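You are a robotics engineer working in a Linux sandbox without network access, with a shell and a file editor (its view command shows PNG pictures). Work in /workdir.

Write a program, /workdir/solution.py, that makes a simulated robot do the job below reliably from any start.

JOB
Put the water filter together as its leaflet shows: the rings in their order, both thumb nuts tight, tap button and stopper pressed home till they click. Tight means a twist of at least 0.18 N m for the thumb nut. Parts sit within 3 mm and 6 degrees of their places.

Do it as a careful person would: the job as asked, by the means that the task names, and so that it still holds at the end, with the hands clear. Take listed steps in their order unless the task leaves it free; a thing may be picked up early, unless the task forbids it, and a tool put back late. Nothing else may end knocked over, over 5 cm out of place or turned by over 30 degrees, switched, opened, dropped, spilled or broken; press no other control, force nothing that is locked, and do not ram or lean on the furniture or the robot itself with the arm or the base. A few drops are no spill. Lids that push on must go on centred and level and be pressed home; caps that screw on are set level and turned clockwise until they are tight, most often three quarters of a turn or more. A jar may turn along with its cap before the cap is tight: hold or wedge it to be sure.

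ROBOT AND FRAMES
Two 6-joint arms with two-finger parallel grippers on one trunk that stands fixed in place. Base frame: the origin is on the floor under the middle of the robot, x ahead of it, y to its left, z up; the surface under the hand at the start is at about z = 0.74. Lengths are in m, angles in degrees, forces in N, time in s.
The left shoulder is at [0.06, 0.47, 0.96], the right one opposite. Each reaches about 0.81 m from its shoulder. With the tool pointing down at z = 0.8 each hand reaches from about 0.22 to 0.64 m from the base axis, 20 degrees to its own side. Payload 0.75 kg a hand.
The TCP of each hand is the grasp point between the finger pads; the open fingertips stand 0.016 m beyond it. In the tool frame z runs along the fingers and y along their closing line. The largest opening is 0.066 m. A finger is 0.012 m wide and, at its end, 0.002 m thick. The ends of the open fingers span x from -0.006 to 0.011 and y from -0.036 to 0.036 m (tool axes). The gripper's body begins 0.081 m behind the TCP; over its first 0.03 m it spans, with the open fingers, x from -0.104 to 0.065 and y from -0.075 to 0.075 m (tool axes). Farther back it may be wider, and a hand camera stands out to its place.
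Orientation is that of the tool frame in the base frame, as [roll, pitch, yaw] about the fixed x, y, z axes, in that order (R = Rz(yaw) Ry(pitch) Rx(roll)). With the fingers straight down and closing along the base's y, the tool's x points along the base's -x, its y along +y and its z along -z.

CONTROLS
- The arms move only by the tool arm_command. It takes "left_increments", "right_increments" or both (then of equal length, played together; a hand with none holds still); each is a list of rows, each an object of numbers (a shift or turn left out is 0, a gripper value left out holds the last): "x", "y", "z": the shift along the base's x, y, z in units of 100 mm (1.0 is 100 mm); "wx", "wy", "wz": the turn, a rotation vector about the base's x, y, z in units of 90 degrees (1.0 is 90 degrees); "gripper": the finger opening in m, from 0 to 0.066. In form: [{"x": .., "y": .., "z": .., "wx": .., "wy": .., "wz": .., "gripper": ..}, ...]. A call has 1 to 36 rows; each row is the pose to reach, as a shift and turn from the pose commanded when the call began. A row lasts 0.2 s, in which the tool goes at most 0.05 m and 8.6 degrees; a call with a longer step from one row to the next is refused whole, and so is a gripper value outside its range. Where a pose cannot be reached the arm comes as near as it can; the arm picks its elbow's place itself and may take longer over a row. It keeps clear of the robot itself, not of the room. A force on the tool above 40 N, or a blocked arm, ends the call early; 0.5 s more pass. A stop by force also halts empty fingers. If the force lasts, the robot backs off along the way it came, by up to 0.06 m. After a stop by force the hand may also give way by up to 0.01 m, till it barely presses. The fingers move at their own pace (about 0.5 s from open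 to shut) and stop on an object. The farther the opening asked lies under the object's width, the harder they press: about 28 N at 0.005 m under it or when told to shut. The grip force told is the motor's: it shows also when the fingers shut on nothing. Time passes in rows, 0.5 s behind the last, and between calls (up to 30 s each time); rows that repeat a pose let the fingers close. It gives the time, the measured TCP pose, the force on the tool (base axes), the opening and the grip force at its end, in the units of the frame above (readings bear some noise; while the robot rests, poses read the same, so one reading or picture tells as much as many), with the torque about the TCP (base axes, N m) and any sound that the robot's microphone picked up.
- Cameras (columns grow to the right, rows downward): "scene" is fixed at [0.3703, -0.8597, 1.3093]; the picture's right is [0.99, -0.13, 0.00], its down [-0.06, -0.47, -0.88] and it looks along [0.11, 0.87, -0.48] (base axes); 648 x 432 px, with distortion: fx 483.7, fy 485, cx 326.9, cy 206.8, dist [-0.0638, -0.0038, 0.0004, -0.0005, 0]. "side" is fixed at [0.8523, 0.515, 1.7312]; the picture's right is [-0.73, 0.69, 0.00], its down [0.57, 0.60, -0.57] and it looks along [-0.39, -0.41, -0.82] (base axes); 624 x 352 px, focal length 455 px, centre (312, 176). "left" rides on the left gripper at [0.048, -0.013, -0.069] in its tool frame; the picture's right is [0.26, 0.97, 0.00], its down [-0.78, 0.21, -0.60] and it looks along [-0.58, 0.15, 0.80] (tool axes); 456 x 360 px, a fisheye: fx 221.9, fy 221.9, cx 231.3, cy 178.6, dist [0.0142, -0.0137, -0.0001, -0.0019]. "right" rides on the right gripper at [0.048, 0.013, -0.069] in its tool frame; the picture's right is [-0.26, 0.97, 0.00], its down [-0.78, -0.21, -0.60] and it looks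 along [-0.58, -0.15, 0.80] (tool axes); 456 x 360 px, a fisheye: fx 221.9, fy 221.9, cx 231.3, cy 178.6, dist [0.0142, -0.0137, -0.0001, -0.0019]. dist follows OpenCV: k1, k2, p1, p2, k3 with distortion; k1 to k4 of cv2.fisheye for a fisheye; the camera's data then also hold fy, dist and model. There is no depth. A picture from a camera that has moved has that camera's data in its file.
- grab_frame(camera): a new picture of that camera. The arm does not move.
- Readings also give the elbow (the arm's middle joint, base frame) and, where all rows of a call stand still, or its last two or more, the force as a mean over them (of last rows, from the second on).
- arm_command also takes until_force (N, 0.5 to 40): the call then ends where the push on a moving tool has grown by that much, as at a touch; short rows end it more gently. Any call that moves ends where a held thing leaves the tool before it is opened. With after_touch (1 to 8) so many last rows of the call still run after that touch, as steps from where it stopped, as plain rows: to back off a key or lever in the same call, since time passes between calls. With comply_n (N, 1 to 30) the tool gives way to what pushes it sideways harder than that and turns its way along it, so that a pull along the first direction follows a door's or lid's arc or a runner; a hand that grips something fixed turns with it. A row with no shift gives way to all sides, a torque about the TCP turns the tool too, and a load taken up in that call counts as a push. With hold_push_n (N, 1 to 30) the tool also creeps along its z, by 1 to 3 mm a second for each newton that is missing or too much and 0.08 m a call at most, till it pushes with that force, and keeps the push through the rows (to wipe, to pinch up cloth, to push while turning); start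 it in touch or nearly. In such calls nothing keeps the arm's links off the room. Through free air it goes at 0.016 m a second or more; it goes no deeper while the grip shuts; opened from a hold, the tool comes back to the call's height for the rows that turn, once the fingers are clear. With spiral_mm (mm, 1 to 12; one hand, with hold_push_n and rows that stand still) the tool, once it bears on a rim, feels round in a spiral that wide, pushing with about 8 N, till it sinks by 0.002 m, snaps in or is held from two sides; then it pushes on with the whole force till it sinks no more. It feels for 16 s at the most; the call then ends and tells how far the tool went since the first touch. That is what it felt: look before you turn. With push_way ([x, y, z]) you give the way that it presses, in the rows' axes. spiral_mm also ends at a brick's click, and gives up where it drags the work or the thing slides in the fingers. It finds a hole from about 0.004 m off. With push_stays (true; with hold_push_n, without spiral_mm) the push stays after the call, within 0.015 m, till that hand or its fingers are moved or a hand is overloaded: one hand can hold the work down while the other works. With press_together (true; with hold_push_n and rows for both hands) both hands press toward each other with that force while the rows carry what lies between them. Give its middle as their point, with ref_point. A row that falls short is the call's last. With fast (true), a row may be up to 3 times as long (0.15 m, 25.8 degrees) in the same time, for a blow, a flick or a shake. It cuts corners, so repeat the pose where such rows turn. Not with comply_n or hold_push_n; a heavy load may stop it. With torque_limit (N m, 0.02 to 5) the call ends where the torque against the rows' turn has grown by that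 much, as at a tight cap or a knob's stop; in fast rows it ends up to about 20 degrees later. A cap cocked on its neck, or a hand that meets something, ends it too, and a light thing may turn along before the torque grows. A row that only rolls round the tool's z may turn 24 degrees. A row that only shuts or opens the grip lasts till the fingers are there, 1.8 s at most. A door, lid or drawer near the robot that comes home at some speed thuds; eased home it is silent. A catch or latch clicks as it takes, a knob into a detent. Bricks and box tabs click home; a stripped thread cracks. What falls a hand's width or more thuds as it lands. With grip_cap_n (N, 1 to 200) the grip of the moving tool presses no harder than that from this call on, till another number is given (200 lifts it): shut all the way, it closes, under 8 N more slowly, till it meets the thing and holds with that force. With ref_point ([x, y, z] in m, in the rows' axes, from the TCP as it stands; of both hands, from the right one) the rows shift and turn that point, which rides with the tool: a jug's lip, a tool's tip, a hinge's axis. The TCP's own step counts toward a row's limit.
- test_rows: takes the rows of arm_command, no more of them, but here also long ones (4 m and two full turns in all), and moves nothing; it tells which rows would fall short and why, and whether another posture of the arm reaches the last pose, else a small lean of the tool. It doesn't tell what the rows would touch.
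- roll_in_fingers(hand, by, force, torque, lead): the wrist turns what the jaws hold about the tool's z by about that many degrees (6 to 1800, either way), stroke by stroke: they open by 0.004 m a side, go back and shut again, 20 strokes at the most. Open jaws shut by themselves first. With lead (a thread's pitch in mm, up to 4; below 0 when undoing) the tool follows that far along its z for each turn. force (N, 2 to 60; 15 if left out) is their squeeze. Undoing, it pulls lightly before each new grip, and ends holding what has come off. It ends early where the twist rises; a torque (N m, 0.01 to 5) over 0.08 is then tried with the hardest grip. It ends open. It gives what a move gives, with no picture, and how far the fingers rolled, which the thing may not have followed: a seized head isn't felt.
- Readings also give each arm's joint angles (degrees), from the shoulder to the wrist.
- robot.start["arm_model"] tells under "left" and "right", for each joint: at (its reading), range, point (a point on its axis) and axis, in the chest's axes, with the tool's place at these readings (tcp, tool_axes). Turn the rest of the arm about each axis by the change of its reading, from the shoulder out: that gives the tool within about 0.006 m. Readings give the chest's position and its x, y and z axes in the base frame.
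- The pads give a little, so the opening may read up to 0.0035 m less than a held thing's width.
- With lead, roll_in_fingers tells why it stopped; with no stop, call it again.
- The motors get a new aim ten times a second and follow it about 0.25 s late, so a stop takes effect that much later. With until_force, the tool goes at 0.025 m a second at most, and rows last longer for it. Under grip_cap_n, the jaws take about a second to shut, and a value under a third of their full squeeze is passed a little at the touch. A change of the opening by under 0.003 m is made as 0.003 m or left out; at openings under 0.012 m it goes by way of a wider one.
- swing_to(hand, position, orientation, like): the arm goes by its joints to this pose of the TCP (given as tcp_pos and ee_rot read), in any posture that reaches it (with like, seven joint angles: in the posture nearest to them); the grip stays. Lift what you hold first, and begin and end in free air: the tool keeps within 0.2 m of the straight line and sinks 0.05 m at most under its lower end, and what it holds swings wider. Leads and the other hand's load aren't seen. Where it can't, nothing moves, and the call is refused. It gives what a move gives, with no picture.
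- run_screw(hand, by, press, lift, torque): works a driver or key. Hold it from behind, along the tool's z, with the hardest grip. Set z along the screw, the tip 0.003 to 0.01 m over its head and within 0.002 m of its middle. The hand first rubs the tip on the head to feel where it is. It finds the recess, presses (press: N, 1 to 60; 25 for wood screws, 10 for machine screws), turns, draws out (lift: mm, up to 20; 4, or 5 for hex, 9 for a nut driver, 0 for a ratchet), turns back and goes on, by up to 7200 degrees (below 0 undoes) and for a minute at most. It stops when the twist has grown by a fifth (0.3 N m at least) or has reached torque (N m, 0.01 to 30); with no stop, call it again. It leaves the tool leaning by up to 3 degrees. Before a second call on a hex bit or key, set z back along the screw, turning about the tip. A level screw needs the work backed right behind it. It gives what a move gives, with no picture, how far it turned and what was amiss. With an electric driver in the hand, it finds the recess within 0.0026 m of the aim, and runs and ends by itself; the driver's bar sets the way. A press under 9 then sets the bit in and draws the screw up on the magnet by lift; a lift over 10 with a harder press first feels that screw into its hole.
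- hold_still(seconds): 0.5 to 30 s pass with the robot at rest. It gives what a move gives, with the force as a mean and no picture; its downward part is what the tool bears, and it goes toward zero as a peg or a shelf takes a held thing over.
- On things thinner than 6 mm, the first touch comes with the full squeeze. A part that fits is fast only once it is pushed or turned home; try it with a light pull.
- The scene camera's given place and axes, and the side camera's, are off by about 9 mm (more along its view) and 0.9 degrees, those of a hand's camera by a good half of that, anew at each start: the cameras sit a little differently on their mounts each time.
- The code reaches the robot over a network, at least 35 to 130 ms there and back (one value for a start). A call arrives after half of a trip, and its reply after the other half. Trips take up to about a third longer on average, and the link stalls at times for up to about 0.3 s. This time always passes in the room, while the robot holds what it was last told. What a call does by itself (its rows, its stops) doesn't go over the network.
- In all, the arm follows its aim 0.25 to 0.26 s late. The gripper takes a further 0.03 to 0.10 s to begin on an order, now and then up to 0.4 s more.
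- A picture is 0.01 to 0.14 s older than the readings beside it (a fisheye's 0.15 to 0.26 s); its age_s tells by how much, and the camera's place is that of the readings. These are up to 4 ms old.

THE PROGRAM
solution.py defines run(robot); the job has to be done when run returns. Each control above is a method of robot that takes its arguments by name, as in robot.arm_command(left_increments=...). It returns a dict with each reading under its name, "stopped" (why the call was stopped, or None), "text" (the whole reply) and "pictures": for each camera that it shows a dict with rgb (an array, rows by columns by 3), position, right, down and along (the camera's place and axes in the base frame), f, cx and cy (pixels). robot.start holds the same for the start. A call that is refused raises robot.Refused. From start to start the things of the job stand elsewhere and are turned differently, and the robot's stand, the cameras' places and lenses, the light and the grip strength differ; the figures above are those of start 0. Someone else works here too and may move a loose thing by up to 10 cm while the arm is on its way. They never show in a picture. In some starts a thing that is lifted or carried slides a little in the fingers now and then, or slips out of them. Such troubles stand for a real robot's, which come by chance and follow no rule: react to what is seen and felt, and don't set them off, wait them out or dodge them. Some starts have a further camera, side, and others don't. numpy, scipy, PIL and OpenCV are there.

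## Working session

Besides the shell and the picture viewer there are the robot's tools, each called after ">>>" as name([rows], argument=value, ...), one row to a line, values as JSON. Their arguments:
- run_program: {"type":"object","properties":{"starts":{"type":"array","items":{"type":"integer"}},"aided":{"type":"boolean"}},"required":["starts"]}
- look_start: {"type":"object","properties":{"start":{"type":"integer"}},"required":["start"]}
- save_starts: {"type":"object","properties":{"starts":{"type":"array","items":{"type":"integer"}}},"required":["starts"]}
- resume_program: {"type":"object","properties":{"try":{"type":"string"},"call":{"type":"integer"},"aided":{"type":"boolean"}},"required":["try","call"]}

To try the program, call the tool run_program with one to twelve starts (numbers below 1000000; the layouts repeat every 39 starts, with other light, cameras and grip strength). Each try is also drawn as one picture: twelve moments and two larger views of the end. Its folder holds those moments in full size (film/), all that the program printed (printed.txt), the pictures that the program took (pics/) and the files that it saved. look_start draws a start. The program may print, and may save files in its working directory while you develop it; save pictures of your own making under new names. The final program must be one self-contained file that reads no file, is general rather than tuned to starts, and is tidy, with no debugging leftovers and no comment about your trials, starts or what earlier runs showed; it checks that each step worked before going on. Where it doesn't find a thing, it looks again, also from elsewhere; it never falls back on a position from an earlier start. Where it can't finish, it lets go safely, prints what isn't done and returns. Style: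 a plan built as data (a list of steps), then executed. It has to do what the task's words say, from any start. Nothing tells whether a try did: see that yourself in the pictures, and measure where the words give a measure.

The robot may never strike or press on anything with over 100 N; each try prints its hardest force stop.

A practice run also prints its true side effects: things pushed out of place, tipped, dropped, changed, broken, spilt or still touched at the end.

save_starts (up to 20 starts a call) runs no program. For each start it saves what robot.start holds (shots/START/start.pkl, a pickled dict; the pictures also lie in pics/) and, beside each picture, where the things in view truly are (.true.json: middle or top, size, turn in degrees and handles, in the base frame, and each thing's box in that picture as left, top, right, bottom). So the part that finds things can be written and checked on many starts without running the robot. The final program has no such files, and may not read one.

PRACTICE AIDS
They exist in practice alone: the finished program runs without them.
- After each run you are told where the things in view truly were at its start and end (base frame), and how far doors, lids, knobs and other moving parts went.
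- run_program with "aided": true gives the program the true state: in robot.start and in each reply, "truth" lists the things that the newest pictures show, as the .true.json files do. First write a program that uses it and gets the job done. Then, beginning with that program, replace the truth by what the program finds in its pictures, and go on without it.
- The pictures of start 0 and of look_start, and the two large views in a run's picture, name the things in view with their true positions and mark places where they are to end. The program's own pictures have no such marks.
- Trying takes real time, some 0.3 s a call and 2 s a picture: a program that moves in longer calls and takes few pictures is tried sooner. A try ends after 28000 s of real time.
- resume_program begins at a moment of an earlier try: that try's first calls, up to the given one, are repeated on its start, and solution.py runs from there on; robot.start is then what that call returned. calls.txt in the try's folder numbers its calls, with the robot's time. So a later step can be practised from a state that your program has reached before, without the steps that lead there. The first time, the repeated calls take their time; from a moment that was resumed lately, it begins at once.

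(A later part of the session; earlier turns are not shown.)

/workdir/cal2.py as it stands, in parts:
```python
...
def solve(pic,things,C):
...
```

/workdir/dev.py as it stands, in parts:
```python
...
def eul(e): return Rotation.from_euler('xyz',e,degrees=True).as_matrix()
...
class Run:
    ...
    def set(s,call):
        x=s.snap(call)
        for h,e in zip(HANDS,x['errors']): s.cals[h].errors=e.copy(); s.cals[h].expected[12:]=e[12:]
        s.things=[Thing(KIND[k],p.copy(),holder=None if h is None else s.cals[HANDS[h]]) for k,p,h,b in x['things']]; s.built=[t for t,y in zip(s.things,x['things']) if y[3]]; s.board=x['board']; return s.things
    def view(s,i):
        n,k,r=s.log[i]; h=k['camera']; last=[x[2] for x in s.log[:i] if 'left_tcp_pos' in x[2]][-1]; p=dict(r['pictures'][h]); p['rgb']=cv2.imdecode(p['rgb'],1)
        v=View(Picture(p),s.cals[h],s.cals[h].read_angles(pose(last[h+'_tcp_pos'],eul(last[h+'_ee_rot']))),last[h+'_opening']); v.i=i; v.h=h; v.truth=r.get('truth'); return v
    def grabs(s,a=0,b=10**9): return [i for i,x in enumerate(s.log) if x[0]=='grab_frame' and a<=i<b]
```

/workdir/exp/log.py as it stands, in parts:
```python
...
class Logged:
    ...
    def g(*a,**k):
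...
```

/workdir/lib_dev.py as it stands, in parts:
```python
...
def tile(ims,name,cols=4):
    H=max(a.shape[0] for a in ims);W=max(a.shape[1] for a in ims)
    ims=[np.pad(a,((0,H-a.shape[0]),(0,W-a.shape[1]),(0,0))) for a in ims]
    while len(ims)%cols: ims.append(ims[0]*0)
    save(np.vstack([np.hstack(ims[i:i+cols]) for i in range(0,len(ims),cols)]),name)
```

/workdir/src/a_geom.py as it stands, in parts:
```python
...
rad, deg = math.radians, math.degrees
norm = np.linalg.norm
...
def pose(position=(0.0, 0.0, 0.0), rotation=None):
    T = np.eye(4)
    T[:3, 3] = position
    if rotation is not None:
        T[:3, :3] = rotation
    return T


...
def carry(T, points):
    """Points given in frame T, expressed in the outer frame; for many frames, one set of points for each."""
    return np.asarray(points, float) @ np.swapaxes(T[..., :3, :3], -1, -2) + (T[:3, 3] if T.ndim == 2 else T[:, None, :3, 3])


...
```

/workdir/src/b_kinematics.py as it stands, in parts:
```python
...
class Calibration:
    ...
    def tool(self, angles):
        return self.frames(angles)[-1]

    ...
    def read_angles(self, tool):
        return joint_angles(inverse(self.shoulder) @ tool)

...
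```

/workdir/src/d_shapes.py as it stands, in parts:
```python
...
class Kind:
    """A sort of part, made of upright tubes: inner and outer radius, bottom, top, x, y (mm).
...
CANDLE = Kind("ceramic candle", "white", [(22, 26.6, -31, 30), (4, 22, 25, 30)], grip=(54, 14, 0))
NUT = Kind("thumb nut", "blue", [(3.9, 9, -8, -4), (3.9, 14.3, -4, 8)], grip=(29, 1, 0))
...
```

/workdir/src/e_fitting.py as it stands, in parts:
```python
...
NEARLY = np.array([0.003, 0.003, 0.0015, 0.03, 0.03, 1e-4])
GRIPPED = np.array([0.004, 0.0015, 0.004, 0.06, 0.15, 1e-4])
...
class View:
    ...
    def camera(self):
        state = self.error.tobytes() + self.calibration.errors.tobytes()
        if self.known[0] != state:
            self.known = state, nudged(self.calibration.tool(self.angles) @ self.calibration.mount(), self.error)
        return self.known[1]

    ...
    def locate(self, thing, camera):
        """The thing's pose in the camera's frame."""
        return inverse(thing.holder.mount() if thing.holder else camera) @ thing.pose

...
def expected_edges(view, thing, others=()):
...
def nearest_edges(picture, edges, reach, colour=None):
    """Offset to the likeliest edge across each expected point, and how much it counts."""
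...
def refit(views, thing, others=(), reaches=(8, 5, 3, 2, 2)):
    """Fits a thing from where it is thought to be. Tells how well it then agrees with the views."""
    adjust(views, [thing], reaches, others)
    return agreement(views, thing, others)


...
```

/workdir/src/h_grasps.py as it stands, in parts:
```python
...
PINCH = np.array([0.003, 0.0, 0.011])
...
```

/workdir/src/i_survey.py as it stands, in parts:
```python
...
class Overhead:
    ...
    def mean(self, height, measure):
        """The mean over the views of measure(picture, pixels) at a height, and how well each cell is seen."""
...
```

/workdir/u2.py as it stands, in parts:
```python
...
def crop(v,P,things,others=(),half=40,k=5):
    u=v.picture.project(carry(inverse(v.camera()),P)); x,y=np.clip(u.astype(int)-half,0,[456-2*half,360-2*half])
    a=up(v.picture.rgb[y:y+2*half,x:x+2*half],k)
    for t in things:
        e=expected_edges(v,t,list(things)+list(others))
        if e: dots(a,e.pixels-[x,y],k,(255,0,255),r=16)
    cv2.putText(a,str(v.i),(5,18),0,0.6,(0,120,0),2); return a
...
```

```bash
cd /workdir && cat > w1.py <<'E'
from dev import *
run,a,b,h=sys.argv[1],int(sys.argv[2]),int(sys.argv[3]),sys.argv[4]
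R=Run(run); R.set(a); c=R.cals[h]
base=R.built[0]
rods=carry(base.pose,[[0,.039,.216],[0,-.039,.216]])
for i in range(a,b):
    n,k,r=R.log[i]
    if h+'_tcp_pos' not in r: print(i,n); continue
    q=c.read_angles(pose(r[h+'_tcp_pos'],eul(r[h+'_ee_rot']))); T=c.tool(q); p=carry(T,PINCH); rod=min(rods,key=lambda x:norm(x-p))
    rows=k.get(h+'_increments',[])
    print(i,len(rows),{x:y for x,y in k.items() if 'incr' not in x},'g',rows[-1].get('gripper') if rows else '','pinch',((p-rod)*1e3).round(1),'yaw %.0f'%deg(math.atan2(T[1,1],T[0,1])),'ytilt %.1f'%deg(math.asin(T[2,1])),'op %.1f'%(r[h+'_opening']*1e3),'F',r[h+'_force'],'q',np.degrees(q).round(0),'t %.0f'%r['time'])
E
python w1.py runs/037_start20 871 934 right
```

```text
871 0 {} g  pinch [-275.3 -415.2  102.6] yaw 91 ytilt -2.3 op 38.0 F [-0.1, 0.5, -0.2] q [ -6. -28. 113.   0.  95.  -6.] t 1475
872 21 {} g 0.038 pinch [ 0.3  0.6 41.7] yaw -170 ytilt -0.5 op 38.0 F [-3.5, -2.4, 1.3] q [ 26.  53.  23.  42.  90. -68.] t 1480
873 grab_frame
874 6 {} g None pinch [-1.6 -1.  22.2] yaw -170 ytilt 0.1 op 38.0 F [24.4, 11.5, 2.7] q [ 26.  50.  31.  42.  86. -72.] t 1481
875 1 {} g None pinch [-1.8 -1.1 22.3] yaw -170 ytilt 0.1 op 38.0 F [2.7, 0.4, -2.1] q [ 26.  50.  31.  42.  86. -72.] t 1482
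876 2 {'hold_push_n': 3.0, 'push_way': [-0.0, -0.0, -1.0]} g None pinch [ 0.3  0.5 21.8] yaw -170 ytilt -0.6 op 38.0 F [20.8, 9.3, 3.8] q [ 26.  50.  32.  43.  85. -72.] t 1483
877 2 {'hold_push_n': 3.0, 'push_way': [-0.0, -0.0, -1.0]} g None pinch [-1.   0.  12.8] yaw -170 ytilt -0.2 op 38.0 F [24.5, 11.4, 3.4] q [ 26.  50.  34.  43.  84. -74.] t 1484
878 2 {'hold_push_n': 3.0, 'push_way': [-0.0, -0.0, -1.0]} g None pinch [-0.3  0.2  8.9] yaw -170 ytilt -0.3 op 38.0 F [22.7, 11.8, 2.6] q [ 26.  50.  35.  43.  83. -74.] t 1485
879 1 {'hold_push_n': 3.0, 'push_way': [-0.0, -0.0, -1.0]} g None pinch [-0.1  0.3  9.1] yaw -170 ytilt -0.4 op 38.0 F [21.6, 11.1, 2.7] q [ 26.  50.  35.  43.  83. -74.] t 1486
880 2 {'hold_push_n': 3.0, 'push_way': [-0.0, -0.0, -1.0]} g None pinch [ 0.  -0.5  3.2] yaw -170 ytilt -0.6 op 38.0 F [23.5, 11.3, 3.2] q [ 26.  49.  38.  43.  81. -75.] t 1487
881 1 {'hold_push_n': 3.0, 'push_way': [-0.0, -0.0, -1.0]} g None pinch [-0.2 -0.4  2.8] yaw -170 ytilt -0.7 op 38.0 F [15.0, 7.8, 1.5] q [ 26.  49.  38.  43.  81. -76.] t 1488
882 3 {} g 0.0 pinch [ 0.1 -0.6  2.9] yaw -170 ytilt -0.7 op 27.0 F [10.7, 6.7, -0.5] q [ 26.  49.  38.  43.  81. -76.] t 1489
883 17 {'torque_limit': 0.25} g None pinch [-0.8  0.5  2.2] yaw 70 ytilt 0.4 op 26.6 F [-13.6, -18.8, -0.2] q [ 50.  47.  40. -38.  79.  75.] t 1493
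884 2 {} g None pinch [-0.8  0.4  2.2] yaw 70 ytilt 0.5 op 26.6 F [7.0, 8.2, -0.4] q [ 50.  47.  40. -38.  79.  75.] t 1494
885 3 {} g 0.038 pinch [-1.6 -0.6  2.7] yaw 70 ytilt 0.2 op 37.6 F [-6.8, -9.7, -4.6] q [ 50.  47.  40. -38.  80.  75.] t 1496
886 18 {} g None pinch [0.6 0.4 3.4] yaw -170 ytilt 0.1 op 37.6 F [-11.2, -5.3, -0.9] q [ 26.  50.  35.  43.  83. -74.] t 1500
887 3 {} g 0.0 pinch [0.2 0.4 3.4] yaw -170 ytilt 0.2 op 28.1 F [-20.8, -9.9, -0.1] q [ 26.  51.  34.  43.  84. -74.] t 1501
888 17 {'torque_limit': 0.25} g None pinch [-0.1 -0.6  2.9] yaw 70 ytilt 0.3 op 27.7 F [-15.2, -18.4, 0.1] q [ 50.  47.  40. -38.  79.  75.] t 1506
889 2 {} g None pinch [-0.1 -0.6  2.9] yaw 70 ytilt 0.4 op 27.7 F [0.6, 0.2, 0.6] q [ 50.  47.  40. -38.  79.  75.] t 1508
890 3 {} g 0.038 pinch [-0.1 -0.6  3.1] yaw 70 ytilt 0.4 op 38.0 F [-0.2, -0.5, -0.9] q [ 50.  47.  40. -38.  79.  75.] t 1509
891 18 {} g None pinch [-0.2 -0.5  3.6] yaw -170 ytilt -0.1 op 38.0 F [-21.0, -9.9, -4.1] q [ 26.  50.  36.  42.  83. -74.] t 1513
892 3 {} g 0.0 pinch [-0.1 -0.7  3.8] yaw -170 ytilt -0.1 op 28.5 F [-20.2, -7.7, 1.0] q [ 26.  50.  36.  42.  83. -74.] t 1514
893 17 {'torque_limit': 0.25} g None pinch [ 0.3 -1.1  3.3] yaw 70 ytilt 0.3 op 28.5 F [-12.9, -17.7, 0.6] q [ 50.  47.  40. -38.  79.  75.] t 1519
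894 2 {} g None pinch [ 0.3 -1.2  3.3] yaw 70 ytilt 0.2 op 28.5 F [-7.3, -9.6, -0.8] q [ 50.  47.  40. -38.  80.  75.] t 1520
895 3 {} g 0.038 pinch [0.8 0.1 3.6] yaw 70 ytilt 0.4 op 38.4 F [13.2, 17.2, 2.7] q [ 50.  47.  40. -38.  79.  75.] t 1521
896 18 {} g None pinch [-0.1  0.2  1.1] yaw -170 ytilt 0.3 op 38.4 F [-12.7, -5.7, -2.1] q [ 26.  50.  36.  43.  83. -74.] t 1526
897 3 {} g 0.0 pinch [-0.   0.1  1.1] yaw -170 ytilt 0.2 op 26.6 F [-21.2, -9.2, -0.2] q [ 26.  50.  36.  43.  83. -75.] t 1527
898 17 {'torque_limit': 0.25} g None pinch [ 0.6 -3.   0.8] yaw 69 ytilt 0.3 op 26.6 F [-14.9, -18.6, 0.4] q [ 50.  47.  41. -38.  79.  76.] t 1531
899 2 {} g None pinch [ 0.5 -3.1  0.8] yaw 69 ytilt 0.3 op 26.6 F [-13.4, -18.0, -0.2] q [ 50.  47.  40. -38.  80.  76.] t 1532
900 3 {} g 0.038 pinch [ 1.3 -1.6  1.4] yaw 70 ytilt 0.5 op 38.4 F [13.0, 15.2, 3.4] q [ 50.  47.  41. -38.  79.  75.] t 1534
901 18 {} g None pinch [-0.2 -0.3  2.4] yaw -170 ytilt 0.1 op 38.4 F [-21.1, -9.4, -3.5] q [ 26.  50.  36.  43.  83. -74.] t 1538
902 3 {} g 0.0 pinch [-0.6 -0.3  2.5] yaw -170 ytilt 0.2 op 27.7 F [-21.0, -9.5, 0.0] q [ 26.  50.  36.  43.  83. -74.] t 1539
903 17 {'torque_limit': 0.25} g None pinch [ 1.9 -4.5  2.2] yaw 69 ytilt -0.2 op 27.7 F [-14.2, -20.7, 0.6] q [ 50.  48.  40. -38.  80.  75.] t 1543
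904 2 {} g None pinch [ 1.8 -4.7  2.2] yaw 69 ytilt -0.2 op 27.7 F [-13.3, -14.6, -0.4] q [ 50.  48.  39. -38.  80.  75.] t 1544
905 3 {} g 0.038 pinch [ 2.1 -4.5  4.8] yaw 69 ytilt 0.0 op 37.6 F [-11.3, -13.5, -5.4] q [ 50.  48.  39. -37.  81.  74.] t 1546
906 18 {} g None pinch [0.4 0.3 2.7] yaw -170 ytilt 0.2 op 37.6 F [-19.4, -9.1, -4.2] q [ 26.  50.  35.  43.  83. -74.] t 1550
907 3 {} g 0.0 pinch [ 0.3 -0.1  2.5] yaw -170 ytilt 0.1 op 28.1 F [10.5, 4.1, 5.0] q [ 26.  50.  36.  43.  83. -75.] t 1551
908 17 {'torque_limit': 0.25} g None pinch [ 4.5 -8.1  2.1] yaw 69 ytilt -0.1 op 28.1 F [-15.3, -20.5, -0.1] q [ 50.  47.  41. -38.  79.  75.] t 1556
909 2 {} g None pinch [ 4.5 -8.2  2. ] yaw 69 ytilt -0.2 op 28.1 F [0.8, 0.4, -0.5] q [ 50.  47.  40. -38.  80.  75.] t 1557
910 3 {} g 0.038 pinch [ 4.5 -8.2  2.1] yaw 69 ytilt -0.1 op 38.0 F [-0.6, 0.3, -1.3] q [ 50.  47.  41. -38.  80.  75.] t 1558
911 18 {} g None pinch [-0.2 -0.5  2.9] yaw -170 ytilt 0.0 op 38.0 F [-21.2, -9.9, -3.2] q [ 26.  50.  36.  43.  83. -75.] t 1562
912 3 {} g 0.0 pinch [-0.6 -0.5  3.1] yaw -170 ytilt 0.1 op 26.2 F [-21.0, -9.6, 0.2] q [ 26.  50.  35.  43.  83. -75.] t 1563
913 17 {'torque_limit': 0.25} g None pinch [  6.8 -10.2   3.5] yaw 69 ytilt -0.2 op 26.2 F [-3.0, -8.5, 1.0] q [ 49.  48.  40. -38.  80.  75.] t 1568
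914 2 {} g None pinch [  6.2 -10.8   3.1] yaw 69 ytilt -0.2 op 26.2 F [-13.1, -15.7, -1.9] q [ 49.  48.  40. -38.  80.  75.] t 1569
915 3 {} g 0.038 pinch [  6.9 -10.2   5.7] yaw 69 ytilt -0.2 op 38.4 F [-8.8, -11.1, -3.5] q [ 49.  48.  39. -38.  80.  74.] t 1570
916 18 {} g None pinch [-0.9  0.3  3.9] yaw -170 ytilt 0.0 op 38.4 F [-21.7, -9.0, -3.5] q [ 26.  50.  36.  43.  83. -74.] t 1574
917 3 {} g 0.0 pinch [-0.7  0.2  3.8] yaw -170 ytilt 0.0 op 27.4 F [-20.1, -8.8, 0.7] q [ 26.  50.  36.  43.  83. -74.] t 1576
918 17 {'torque_limit': 0.25} g None pinch [  9.4 -14.3   5.5] yaw 68 ytilt -0.5 op 26.6 F [-15.1, -20.8, -0.5] q [ 49.  48.  39. -38.  80.  74.] t 1580
919 2 {} g None pinch [  9.  -15.7   4.5] yaw 68 ytilt -0.7 op 26.6 F [-6.7, -7.6, 0.0] q [ 49.  48.  39. -38.  81.  74.] t 1581
920 3 {} g 0.038 pinch [ 10.7 -14.1   5. ] yaw 69 ytilt -0.3 op 37.6 F [9.0, 12.2, 1.3] q [ 49.  48.  39. -38.  80.  74.] t 1582
921 18 {} g None pinch [ 0.2 -0.4  1.3] yaw -170 ytilt 0.2 op 37.6 F [-21.0, -9.9, -3.7] q [ 26.  50.  35.  43.  83. -75.] t 1586
922 3 {} g 0.0 pinch [ 1.1 -2.3  0.8] yaw -170 ytilt -0.1 op 25.5 F [-10.9, -6.4, -0.6] q [ 26.  50.  36.  43.  83. -75.] t 1588
923 17 {'torque_limit': 0.25} g None pinch [ 12.2 -19.9   4.4] yaw 68 ytilt -0.8 op 25.5 F [-10.8, -17.0, -0.6] q [ 49.  47.  41. -39.  80.  75.] t 1593
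924 2 {} g None pinch [ 11.9 -21.4   3.6] yaw 68 ytilt -0.9 op 25.5 F [-7.7, -10.8, -5.1] q [ 48.  47.  41. -38.  80.  75.] t 1594
925 3 {} g 0.038 pinch [ 12.4 -21.6   4.2] yaw 68 ytilt -0.9 op 38.4 F [-2.4, -3.5, -1.5] q [ 48.  47.  41. -39.  80.  75.] t 1596
926 18 {} g None pinch [-0.5 -1.4  1.8] yaw -170 ytilt 0.0 op 38.4 F [-21.5, -8.9, -3.9] q [ 26.  50.  36.  43.  83. -75.] t 1600
927 3 {} g 0.0 pinch [-0.8 -1.9  2.8] yaw -169 ytilt 0.1 op 22.8 F [-23.4, -12.3, 0.5] q [ 26.  50.  35.  43.  84. -75.] t 1601
928 17 {'torque_limit': 0.25} g None pinch [-1.4  2.5  3.4] yaw 80 ytilt -0.1 op 0.0 F [-5.4, -7.5, -1.2] q [ 50.  41.  52. -36.  68.  69.] t 1607
929 2 {} g None pinch [-0.2  3.4  8. ] yaw 81 ytilt 0.4 op 0.0 F [-0.4, -0.5, -4.9] q [ 50.  40.  52. -36.  68.  69.] t 1608
930 3 {} g 0.038 pinch [-4.4 11.4 10.9] yaw 81 ytilt 1.1 op 37.6 F [0.5, 2.1, -5.6] q [ 50.  40.  52. -36.  67.  69.] t 1609
931 17 {} g None pinch [ 2.4  1.9 17.5] yaw -170 ytilt 1.6 op 38.0 F [-20.6, -9.0, -3.8] q [ 25.  54.  26.  44.  88. -70.] t 1613
932 3 {} g 0.0 pinch [ 3.5  2.3 17.6] yaw -170 ytilt 1.2 op 0.0 F [-7.6, -3.2, -0.8] q [ 25.  54.  25.  44.  88. -70.] t 1614
933 2 {} g None pinch [ 2.9  1.6 20.1] yaw -170 ytilt 1.1 op 0.0 F [-10.8, -5.4, -3.3] q [ 25.  54.  25.  44.  88. -70.] t 1616
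```

```bash
cd /workdir && cat u2.py | head -30; cat > w2.py <<'E'
from u2 import *
E
sed -n 1,40p u6.py
```

```text
from dev import *
def crop(v,P,things,others=(),half=40,k=5):
    u=v.picture.project(carry(inverse(v.camera()),P)); x,y=np.clip(u.astype(int)-half,0,[456-2*half,360-2*half])
    a=up(v.picture.rgb[y:y+2*half,x:x+2*half],k)
    for t in things:
        e=expected_edges(v,t,list(things)+list(others))
        if e: dots(a,e.pixels-[x,y],k,(255,0,255),r=16)
    cv2.putText(a,str(v.i),(5,18),0,0.6,(0,120,0),2); return a
if __name__=='__main__':
  ims=[]
  for run in ('034_start0','034_start20'):
    R=Run('runs/'+run); g=[i for i in R.grabs() if i<R.snaps[1]['call']][-6:] if run.endswith('t0') else R.grabs(0,68)[-6:]; B=R.set(80)[0]
    for i in g:
        v=R.view(i); ims.append(crop(v,carry(B.pose,[0,39e-3 if i%4<2 else -39e-3,0.2]),[Thing(RODS,B.pose)]))
  tile(ims,'a',4)
from dev import *
import dev
def load_run(run,end):
    R=Run('runs/'+run); first=[s for s in R.snaps if s['name']=='prepare'][0]['call']
    G,GB,GT=pickle.load(open(f'v/gold_{run}.pkl','rb')); allT=[Thing(KIND[k],p) for k,p in GT]; V=[]
    for i in R.grabs(0,end):
        T=R.set(max(i+1,first)) if i>=first else R.set(first); v=R.view(i); v.things=[]; ch=GB@inverse(T[0].pose)
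        for t in T:
            if t.holder: v.things.append(t); continue
            if t in R.built: t.pose=ch@t.pose
            v.things.append(min((a for a in allT if a.kind is t.kind),key=lambda a:norm(a.place-t.place)))
        V.append(v)
    for c,g in zip(R.cals.values(),G): c.errors=g.copy()
    return V,allT
def rim_fit(V,kind,reach=3,held=False,near=0.3):
    rows={}
    for v in V:
        for t in v.things:
            if t.kind is kind and bool(t.holder)==held and norm(v.locate(t,v.camera())[:3,3])<near:
                e=expected_edges(v,t,v.things)
                if not e: continue
                off,w=nearest_edges(v.picture,e,reach,kind.colour)
                for p,s,o,ww,ol in zip(e.points,e.slopes,off,w,e.outline):
                    for n,(inner,outer,lo,hi,x,y) in enumerate(kind.tubes):
                        r=math.hypot(p[0]-x,p[1]-y)
                        for rr in (inner,outer):
                            if abs(r-rr)<1e-6 and lo-1e-6<p[2]<hi+1e-6:
                                z=lo if abs(p[2]-lo)<1e-6 else hi if abs(p[2]-hi)<1e-6 else None
                                rows.setdefault((n,round(rr*1e3,1),None if z is None else round(z*1e3,1)),[]).append((s[:2]@[p[0]-x,p[1]-y]/r*1e-3,s[2]*1e-3,o,ww))
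    for key,r in sorted(rows.items(),key=str):
        r=np.array(r); x=np.zeros(2)
        for sc in (3,1.5,1,.7,.7,.7):
            w=r[:,3]/(1+((r[:,2]-r[:,:2]@x)/sc)**2); H=(r[:,:2].T*w)@r[:,:2]+np.eye(2)*.5; x=np.linalg.solve(H,r[:,:2].T@(w*r[:,2]))
        print(kind.name,key,'n',len(r),f'w{w.mean():.2f}','dr,dz',x.round(2),'sd',np.sqrt(np.diag(np.linalg.inv(H))).round(2))
if __name__=='__main__':
    V=load_run('034_start0',260)[0]+load_run('034_start20',260)[0]
    B2=Kind("base", None, [(0, 87.7, 0, 38), (0, 85, 38, 124.4), (0, 88.1, 124.4, 133.4), (75, 79.5, 133.4, 143),*1e3 * RODS.tubes, *1e3 * TAP.tubes], count=1)
    for v in V: v.things[0].kind=B2
    rim_fit(V,B2)
    for k in (SEAT,MINERAL,CARBON,SAND,CANDLE,NUT,STOPPER,LID,TANK): rim_fit(V,k,2)
```

```bash
cd /workdir && cat > w2.py <<'E'
from u2 import *
ims=[]
for run,calls in (('037_start0',[(613,619),(777,782)]),('037_start20',[(606,611),(716,728)])):
    R=Run('runs/'+run)
    for a,b in calls:
        T=R.set(a); g=R.grabs(a,b)[-2:]; V=[R.view(i) for i in g]
        if run.endswith('20') and a==716: T=R.set(728)
        c=min((t for t in T if t.kind is CANDLE),key=lambda t:norm(t.place-V[0].camera()[:3,3]))
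        print(refit(V,c,T))
        for v in V: ims+= [crop(v,c.place+[0,0,.01],[],half=70,k=3),crop(v,c.place+[0,0,.01],[c],T,half=70,k=3)]
tile(ims,'a',4)
E
python w2.py
```

```text
0.4443095035734839
0.5364657701038315
0.47559452406002334
0.535766522470088
```

View /workdir/v/a.png

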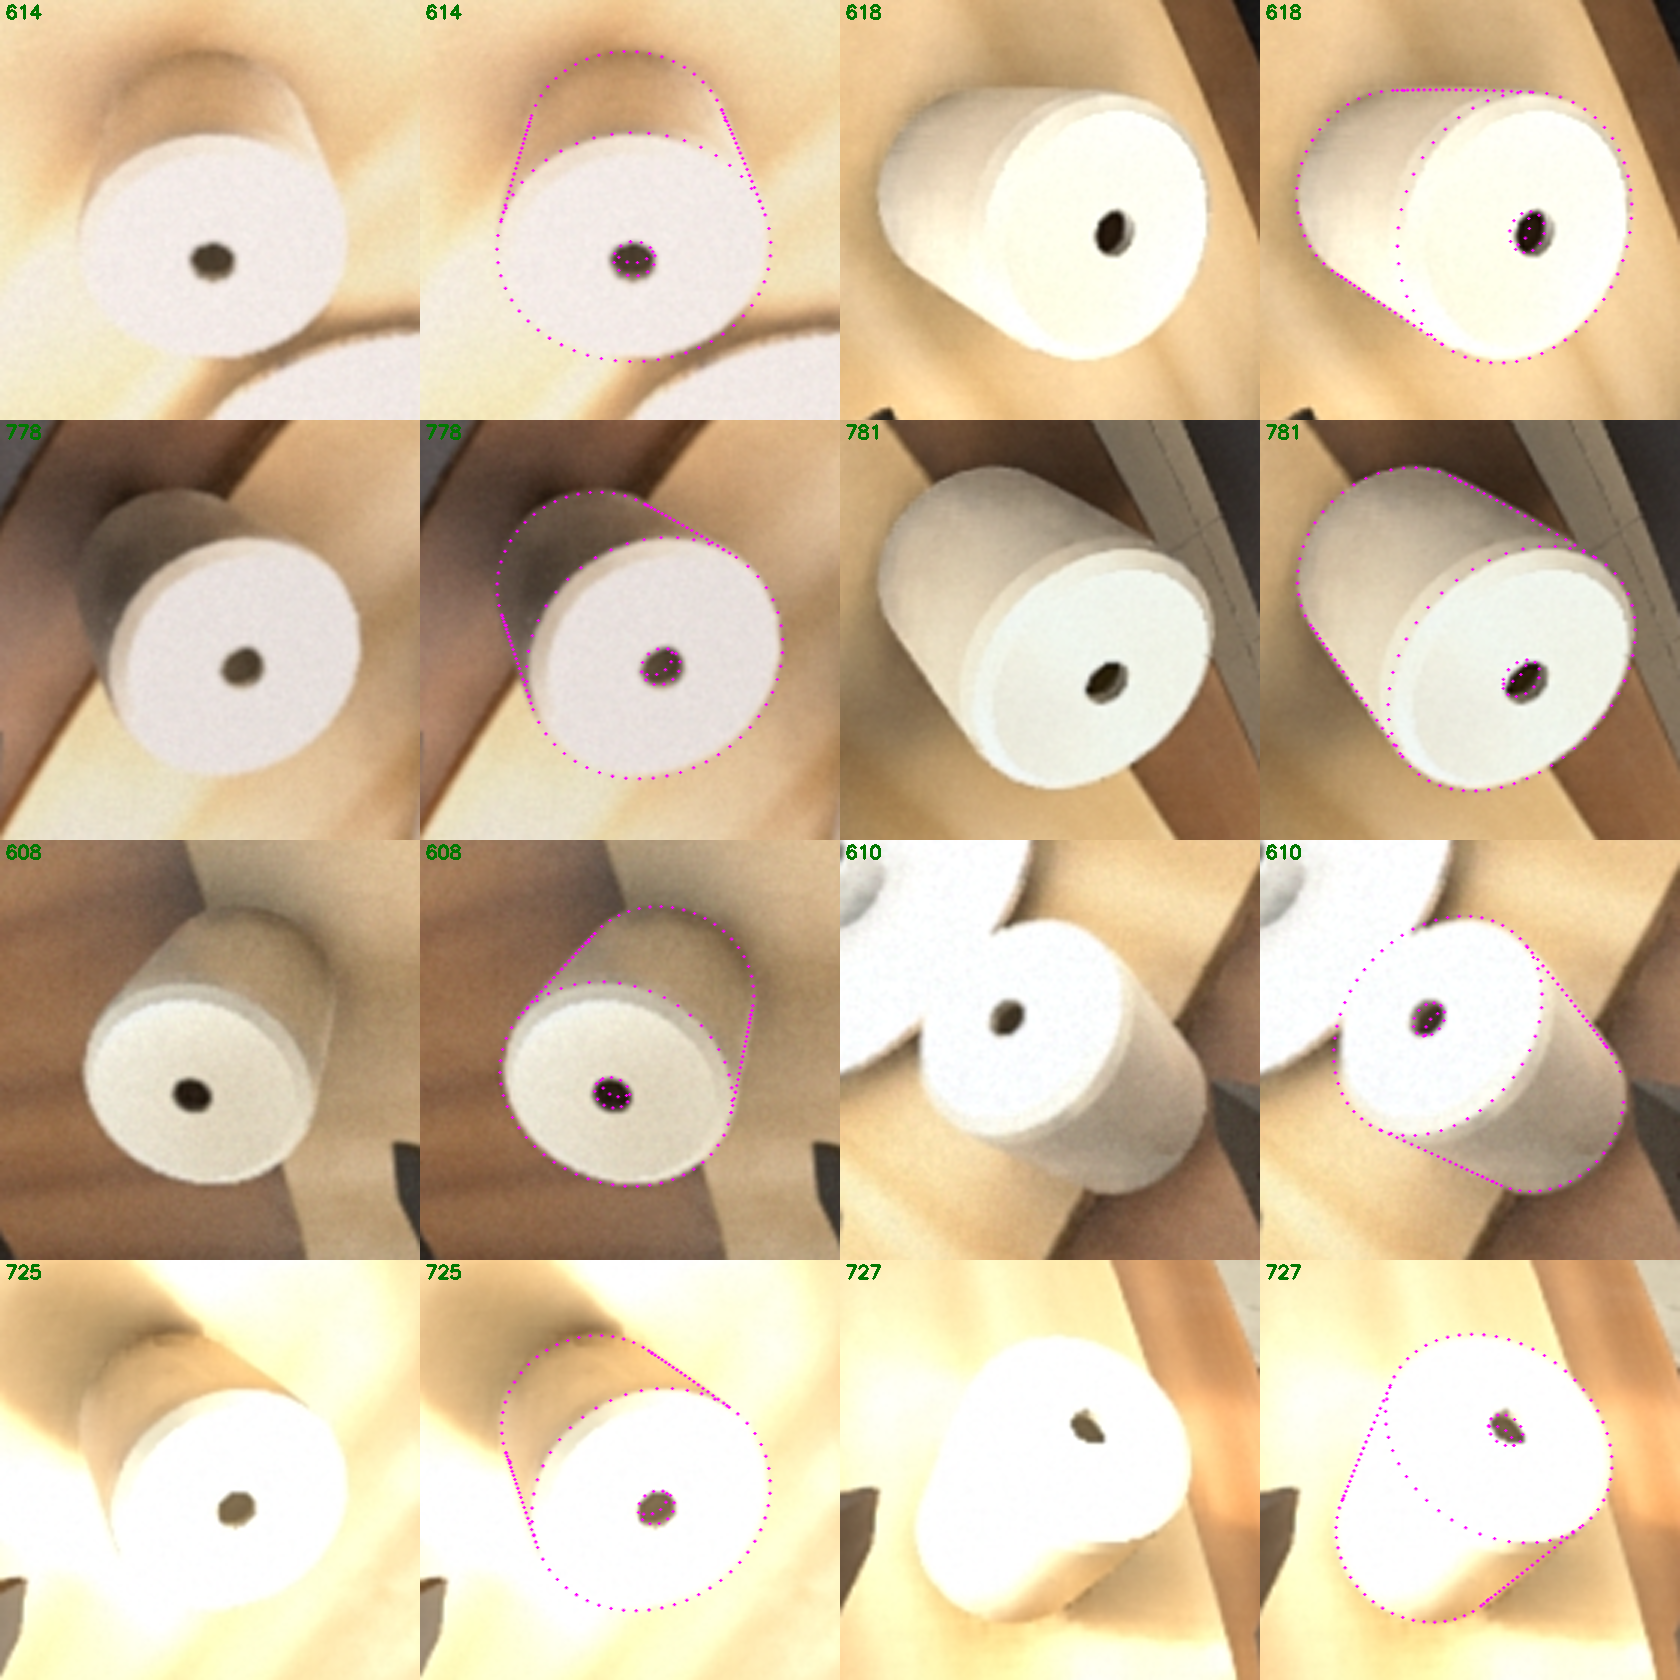

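```bash
cd /workdir && cat > w3.py <<'E'
from dev import *
import dev
def groups(runs,kind,near=0.22):
    """(views, thing, others) for static or held things of a kind"""
    out=[]
    for run in runs:
        R=Run('runs/'+run); cur={}
        for i in R.grabs(R.snaps[1]['call']-16):
            R2=R; T=R.set(i+1) if i>=R.snaps[1]['call'] else R.set(R.snaps[1]['call'])
            v=None
            for t in T:
                if t.kind is kind:
                    v=v or R.view(i)
                    if t.holder not in (None,v.calibration): continue
                    L=v.locate(t,v.camera())
                    if norm(L[:3,3])<near+kind.radius and expected_edges(v,t,T):
                        if t.holder: t.spread=GRIPPED; out.append(([v],t,[]))
                        else:
                            key=tuple((t.place*200).round()); 
                            t.spread=NEARLY
                            if key not in cur: cur[key]=([],t,[o for o in T if o is not t and not o.holder]); out.append(cur[key])
                            cur[key][0].append(v)
    return [g for g in out if refit(g[0],g[1],g[2],(5,3,2))>0.35]
def rims(G,kind,reach=3):
    rows={}; ag=[]
    for V,t,others in G:
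        t.kind=kind; ag.append(refit(V,t,others,(3,2,2)))
        for v in V:
            e=expected_edges(v,t,others)
            if not e: continue
            off,w=nearest_edges(v.picture,e,reach,kind.colour)
            for p,s,o,ww in zip(e.points,e.slopes,off,w):
                for n,(inner,outer,lo,hi,x,y) in enumerate(kind.tubes):
                    r=math.hypot(p[0]-x,p[1]-y)
                    for rr in (inner,outer):
                        if abs(r-rr)<1e-6 and lo-1e-6<p[2]<hi+1e-6:
                            z=lo if abs(p[2]-lo)<1e-6 else hi if abs(p[2]-hi)<1e-6 else None
                            rows.setdefault((n,round(rr*1e3,1),None if z is None else round(z*1e3,1)),[]).append((s[:2]@[p[0]-x,p[1]-y]/r*1e-3,s[2]*1e-3,o,ww))
    print('agreement',np.round(ag,2),np.mean(ag).round(3))
    for key,r in sorted(rows.items(),key=str):
        r=np.array(r); x=np.zeros(2)
        for sc in (3,1.5,1,.7,.7,.7):
            w=r[:,3]/(1+((r[:,2]-r[:,:2]@x)/sc)**2); H=(r[:,:2].T*w)@r[:,:2]+np.eye(2)*.5; x=np.linalg.solve(H,r[:,:2].T@(w*r[:,2]))
        print(' ',[float(k) if k is not None else k for k in key],'n',len(r),f'w{w.mean():.2f}','dr,dz',x.round(2),'sd',np.sqrt(np.diag(np.linalg.inv(H))).round(2))
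if __name__=='__main__':
    runs=['037_start0','037_start20']
    G=groups(runs,CANDLE); rims(G,CANDLE)
    rims(G,Kind('c','white',[(22,26.8,-31,28),(4,24.5,25,31)]))
    G=groups(runs,NUT); rims(G,NUT)
E
python w3.py
```

```text
agreement [0.66 0.53 0.54 0.54 0.59 0.5  0.61 0.65 0.68 0.65 0.47 0.61 0.58 0.64 0.59 0.63 0.61 0.35 0.54 0.55 0.72 0.66 0.43 0.48 0.44] 0.57
  [0.0, 26.6, None] n 4312 w0.31 dr,dz [0.28 0.  ] sd [0.02 1.41]
  [0.0, 26.6, -31.0] n 1269 w0.55 dr,dz [0.26 0.69] sd [0.04 0.1 ]
  [0.0, 26.6, 30.0] n 5456 w0.42 dr,dz [-0.17 -0.02] sd [0.01 0.02]
  [1.0, 4.0, 25.0] n 148 w0.15 dr,dz [ 0.74 -0.88] sd [0.27 0.44]
  [1.0, 4.0, 30.0] n 801 w0.25 dr,dz [-0.04  1.01] sd [0.05 0.08]
agreement [0.57 0.5  0.56 0.64 0.53 0.46 0.56 0.64 0.66 0.65 0.42 0.57 0.56 0.7  0.68 0.69 0.69 0.34 0.52 0.54 0.64 0.61 0.39 0.35 0.4 ] 0.555
  [0.0, 26.8, None] n 4118 w0.31 dr,dz [ 0.11 -0.  ] sd [0.02 1.41]
  [0.0, 26.8, -31.0] n 2248 w0.50 dr,dz [-0.03 -0.01] sd [0.03 0.08]
  [0.0, 26.8, 28.0] n 4340 w0.37 dr,dz [-0.16  0.24] sd [0.02 0.03]
  [1.0, 24.5, None] n 210 w0.10 dr,dz [-0.05 -0.  ] sd [0.13 1.41]
  [1.0, 24.5, 31.0] n 5014 w0.30 dr,dz [-0.1  -0.03] sd [0.02 0.02]
  [1.0, 4.0, 25.0] n 116 w0.16 dr,dz [1.27 0.61] sd [0.39 0.79]
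  [1.0, 4.0, 31.0] n 786 w0.32 dr,dz [ 0.16 -0.14] sd [0.05 0.05]
agreement [0.74 0.81 0.74 0.69 0.72 0.76 0.7  0.71 0.69 0.7  0.75 0.72 0.78 0.79 0.83 0.85 0.83 0.82 0.83 0.76 0.56 0.79 0.78 0.84 0.77] 0.759
  [0.0, 3.9, -8.0] n 35 w0.53 dr,dz [ 0.38 -1.23] sd [0.19 0.96]
  [0.0, 9.0, -8.0] n 44 w0.72 dr,dz [0.56 0.42] sd [0.41 0.31]
  [1.0, 14.3, None] n 300 w0.42 dr,dz [-0.05  0.  ] sd [0.05 1.41]
  [1.0, 14.3, -4.0] n 575 w0.58 dr,dz [-0.04 -0.02] sd [0.05 0.09]
  [1.0, 14.3, 8.0] n 1180 w0.59 dr,dz [ 0.09 -0.04] sd [0.02 0.04]
  [1.0, 3.9, 8.0] n 537 w0.61 dr,dz [-0.01  0.03] sd [0.03 0.05]
```

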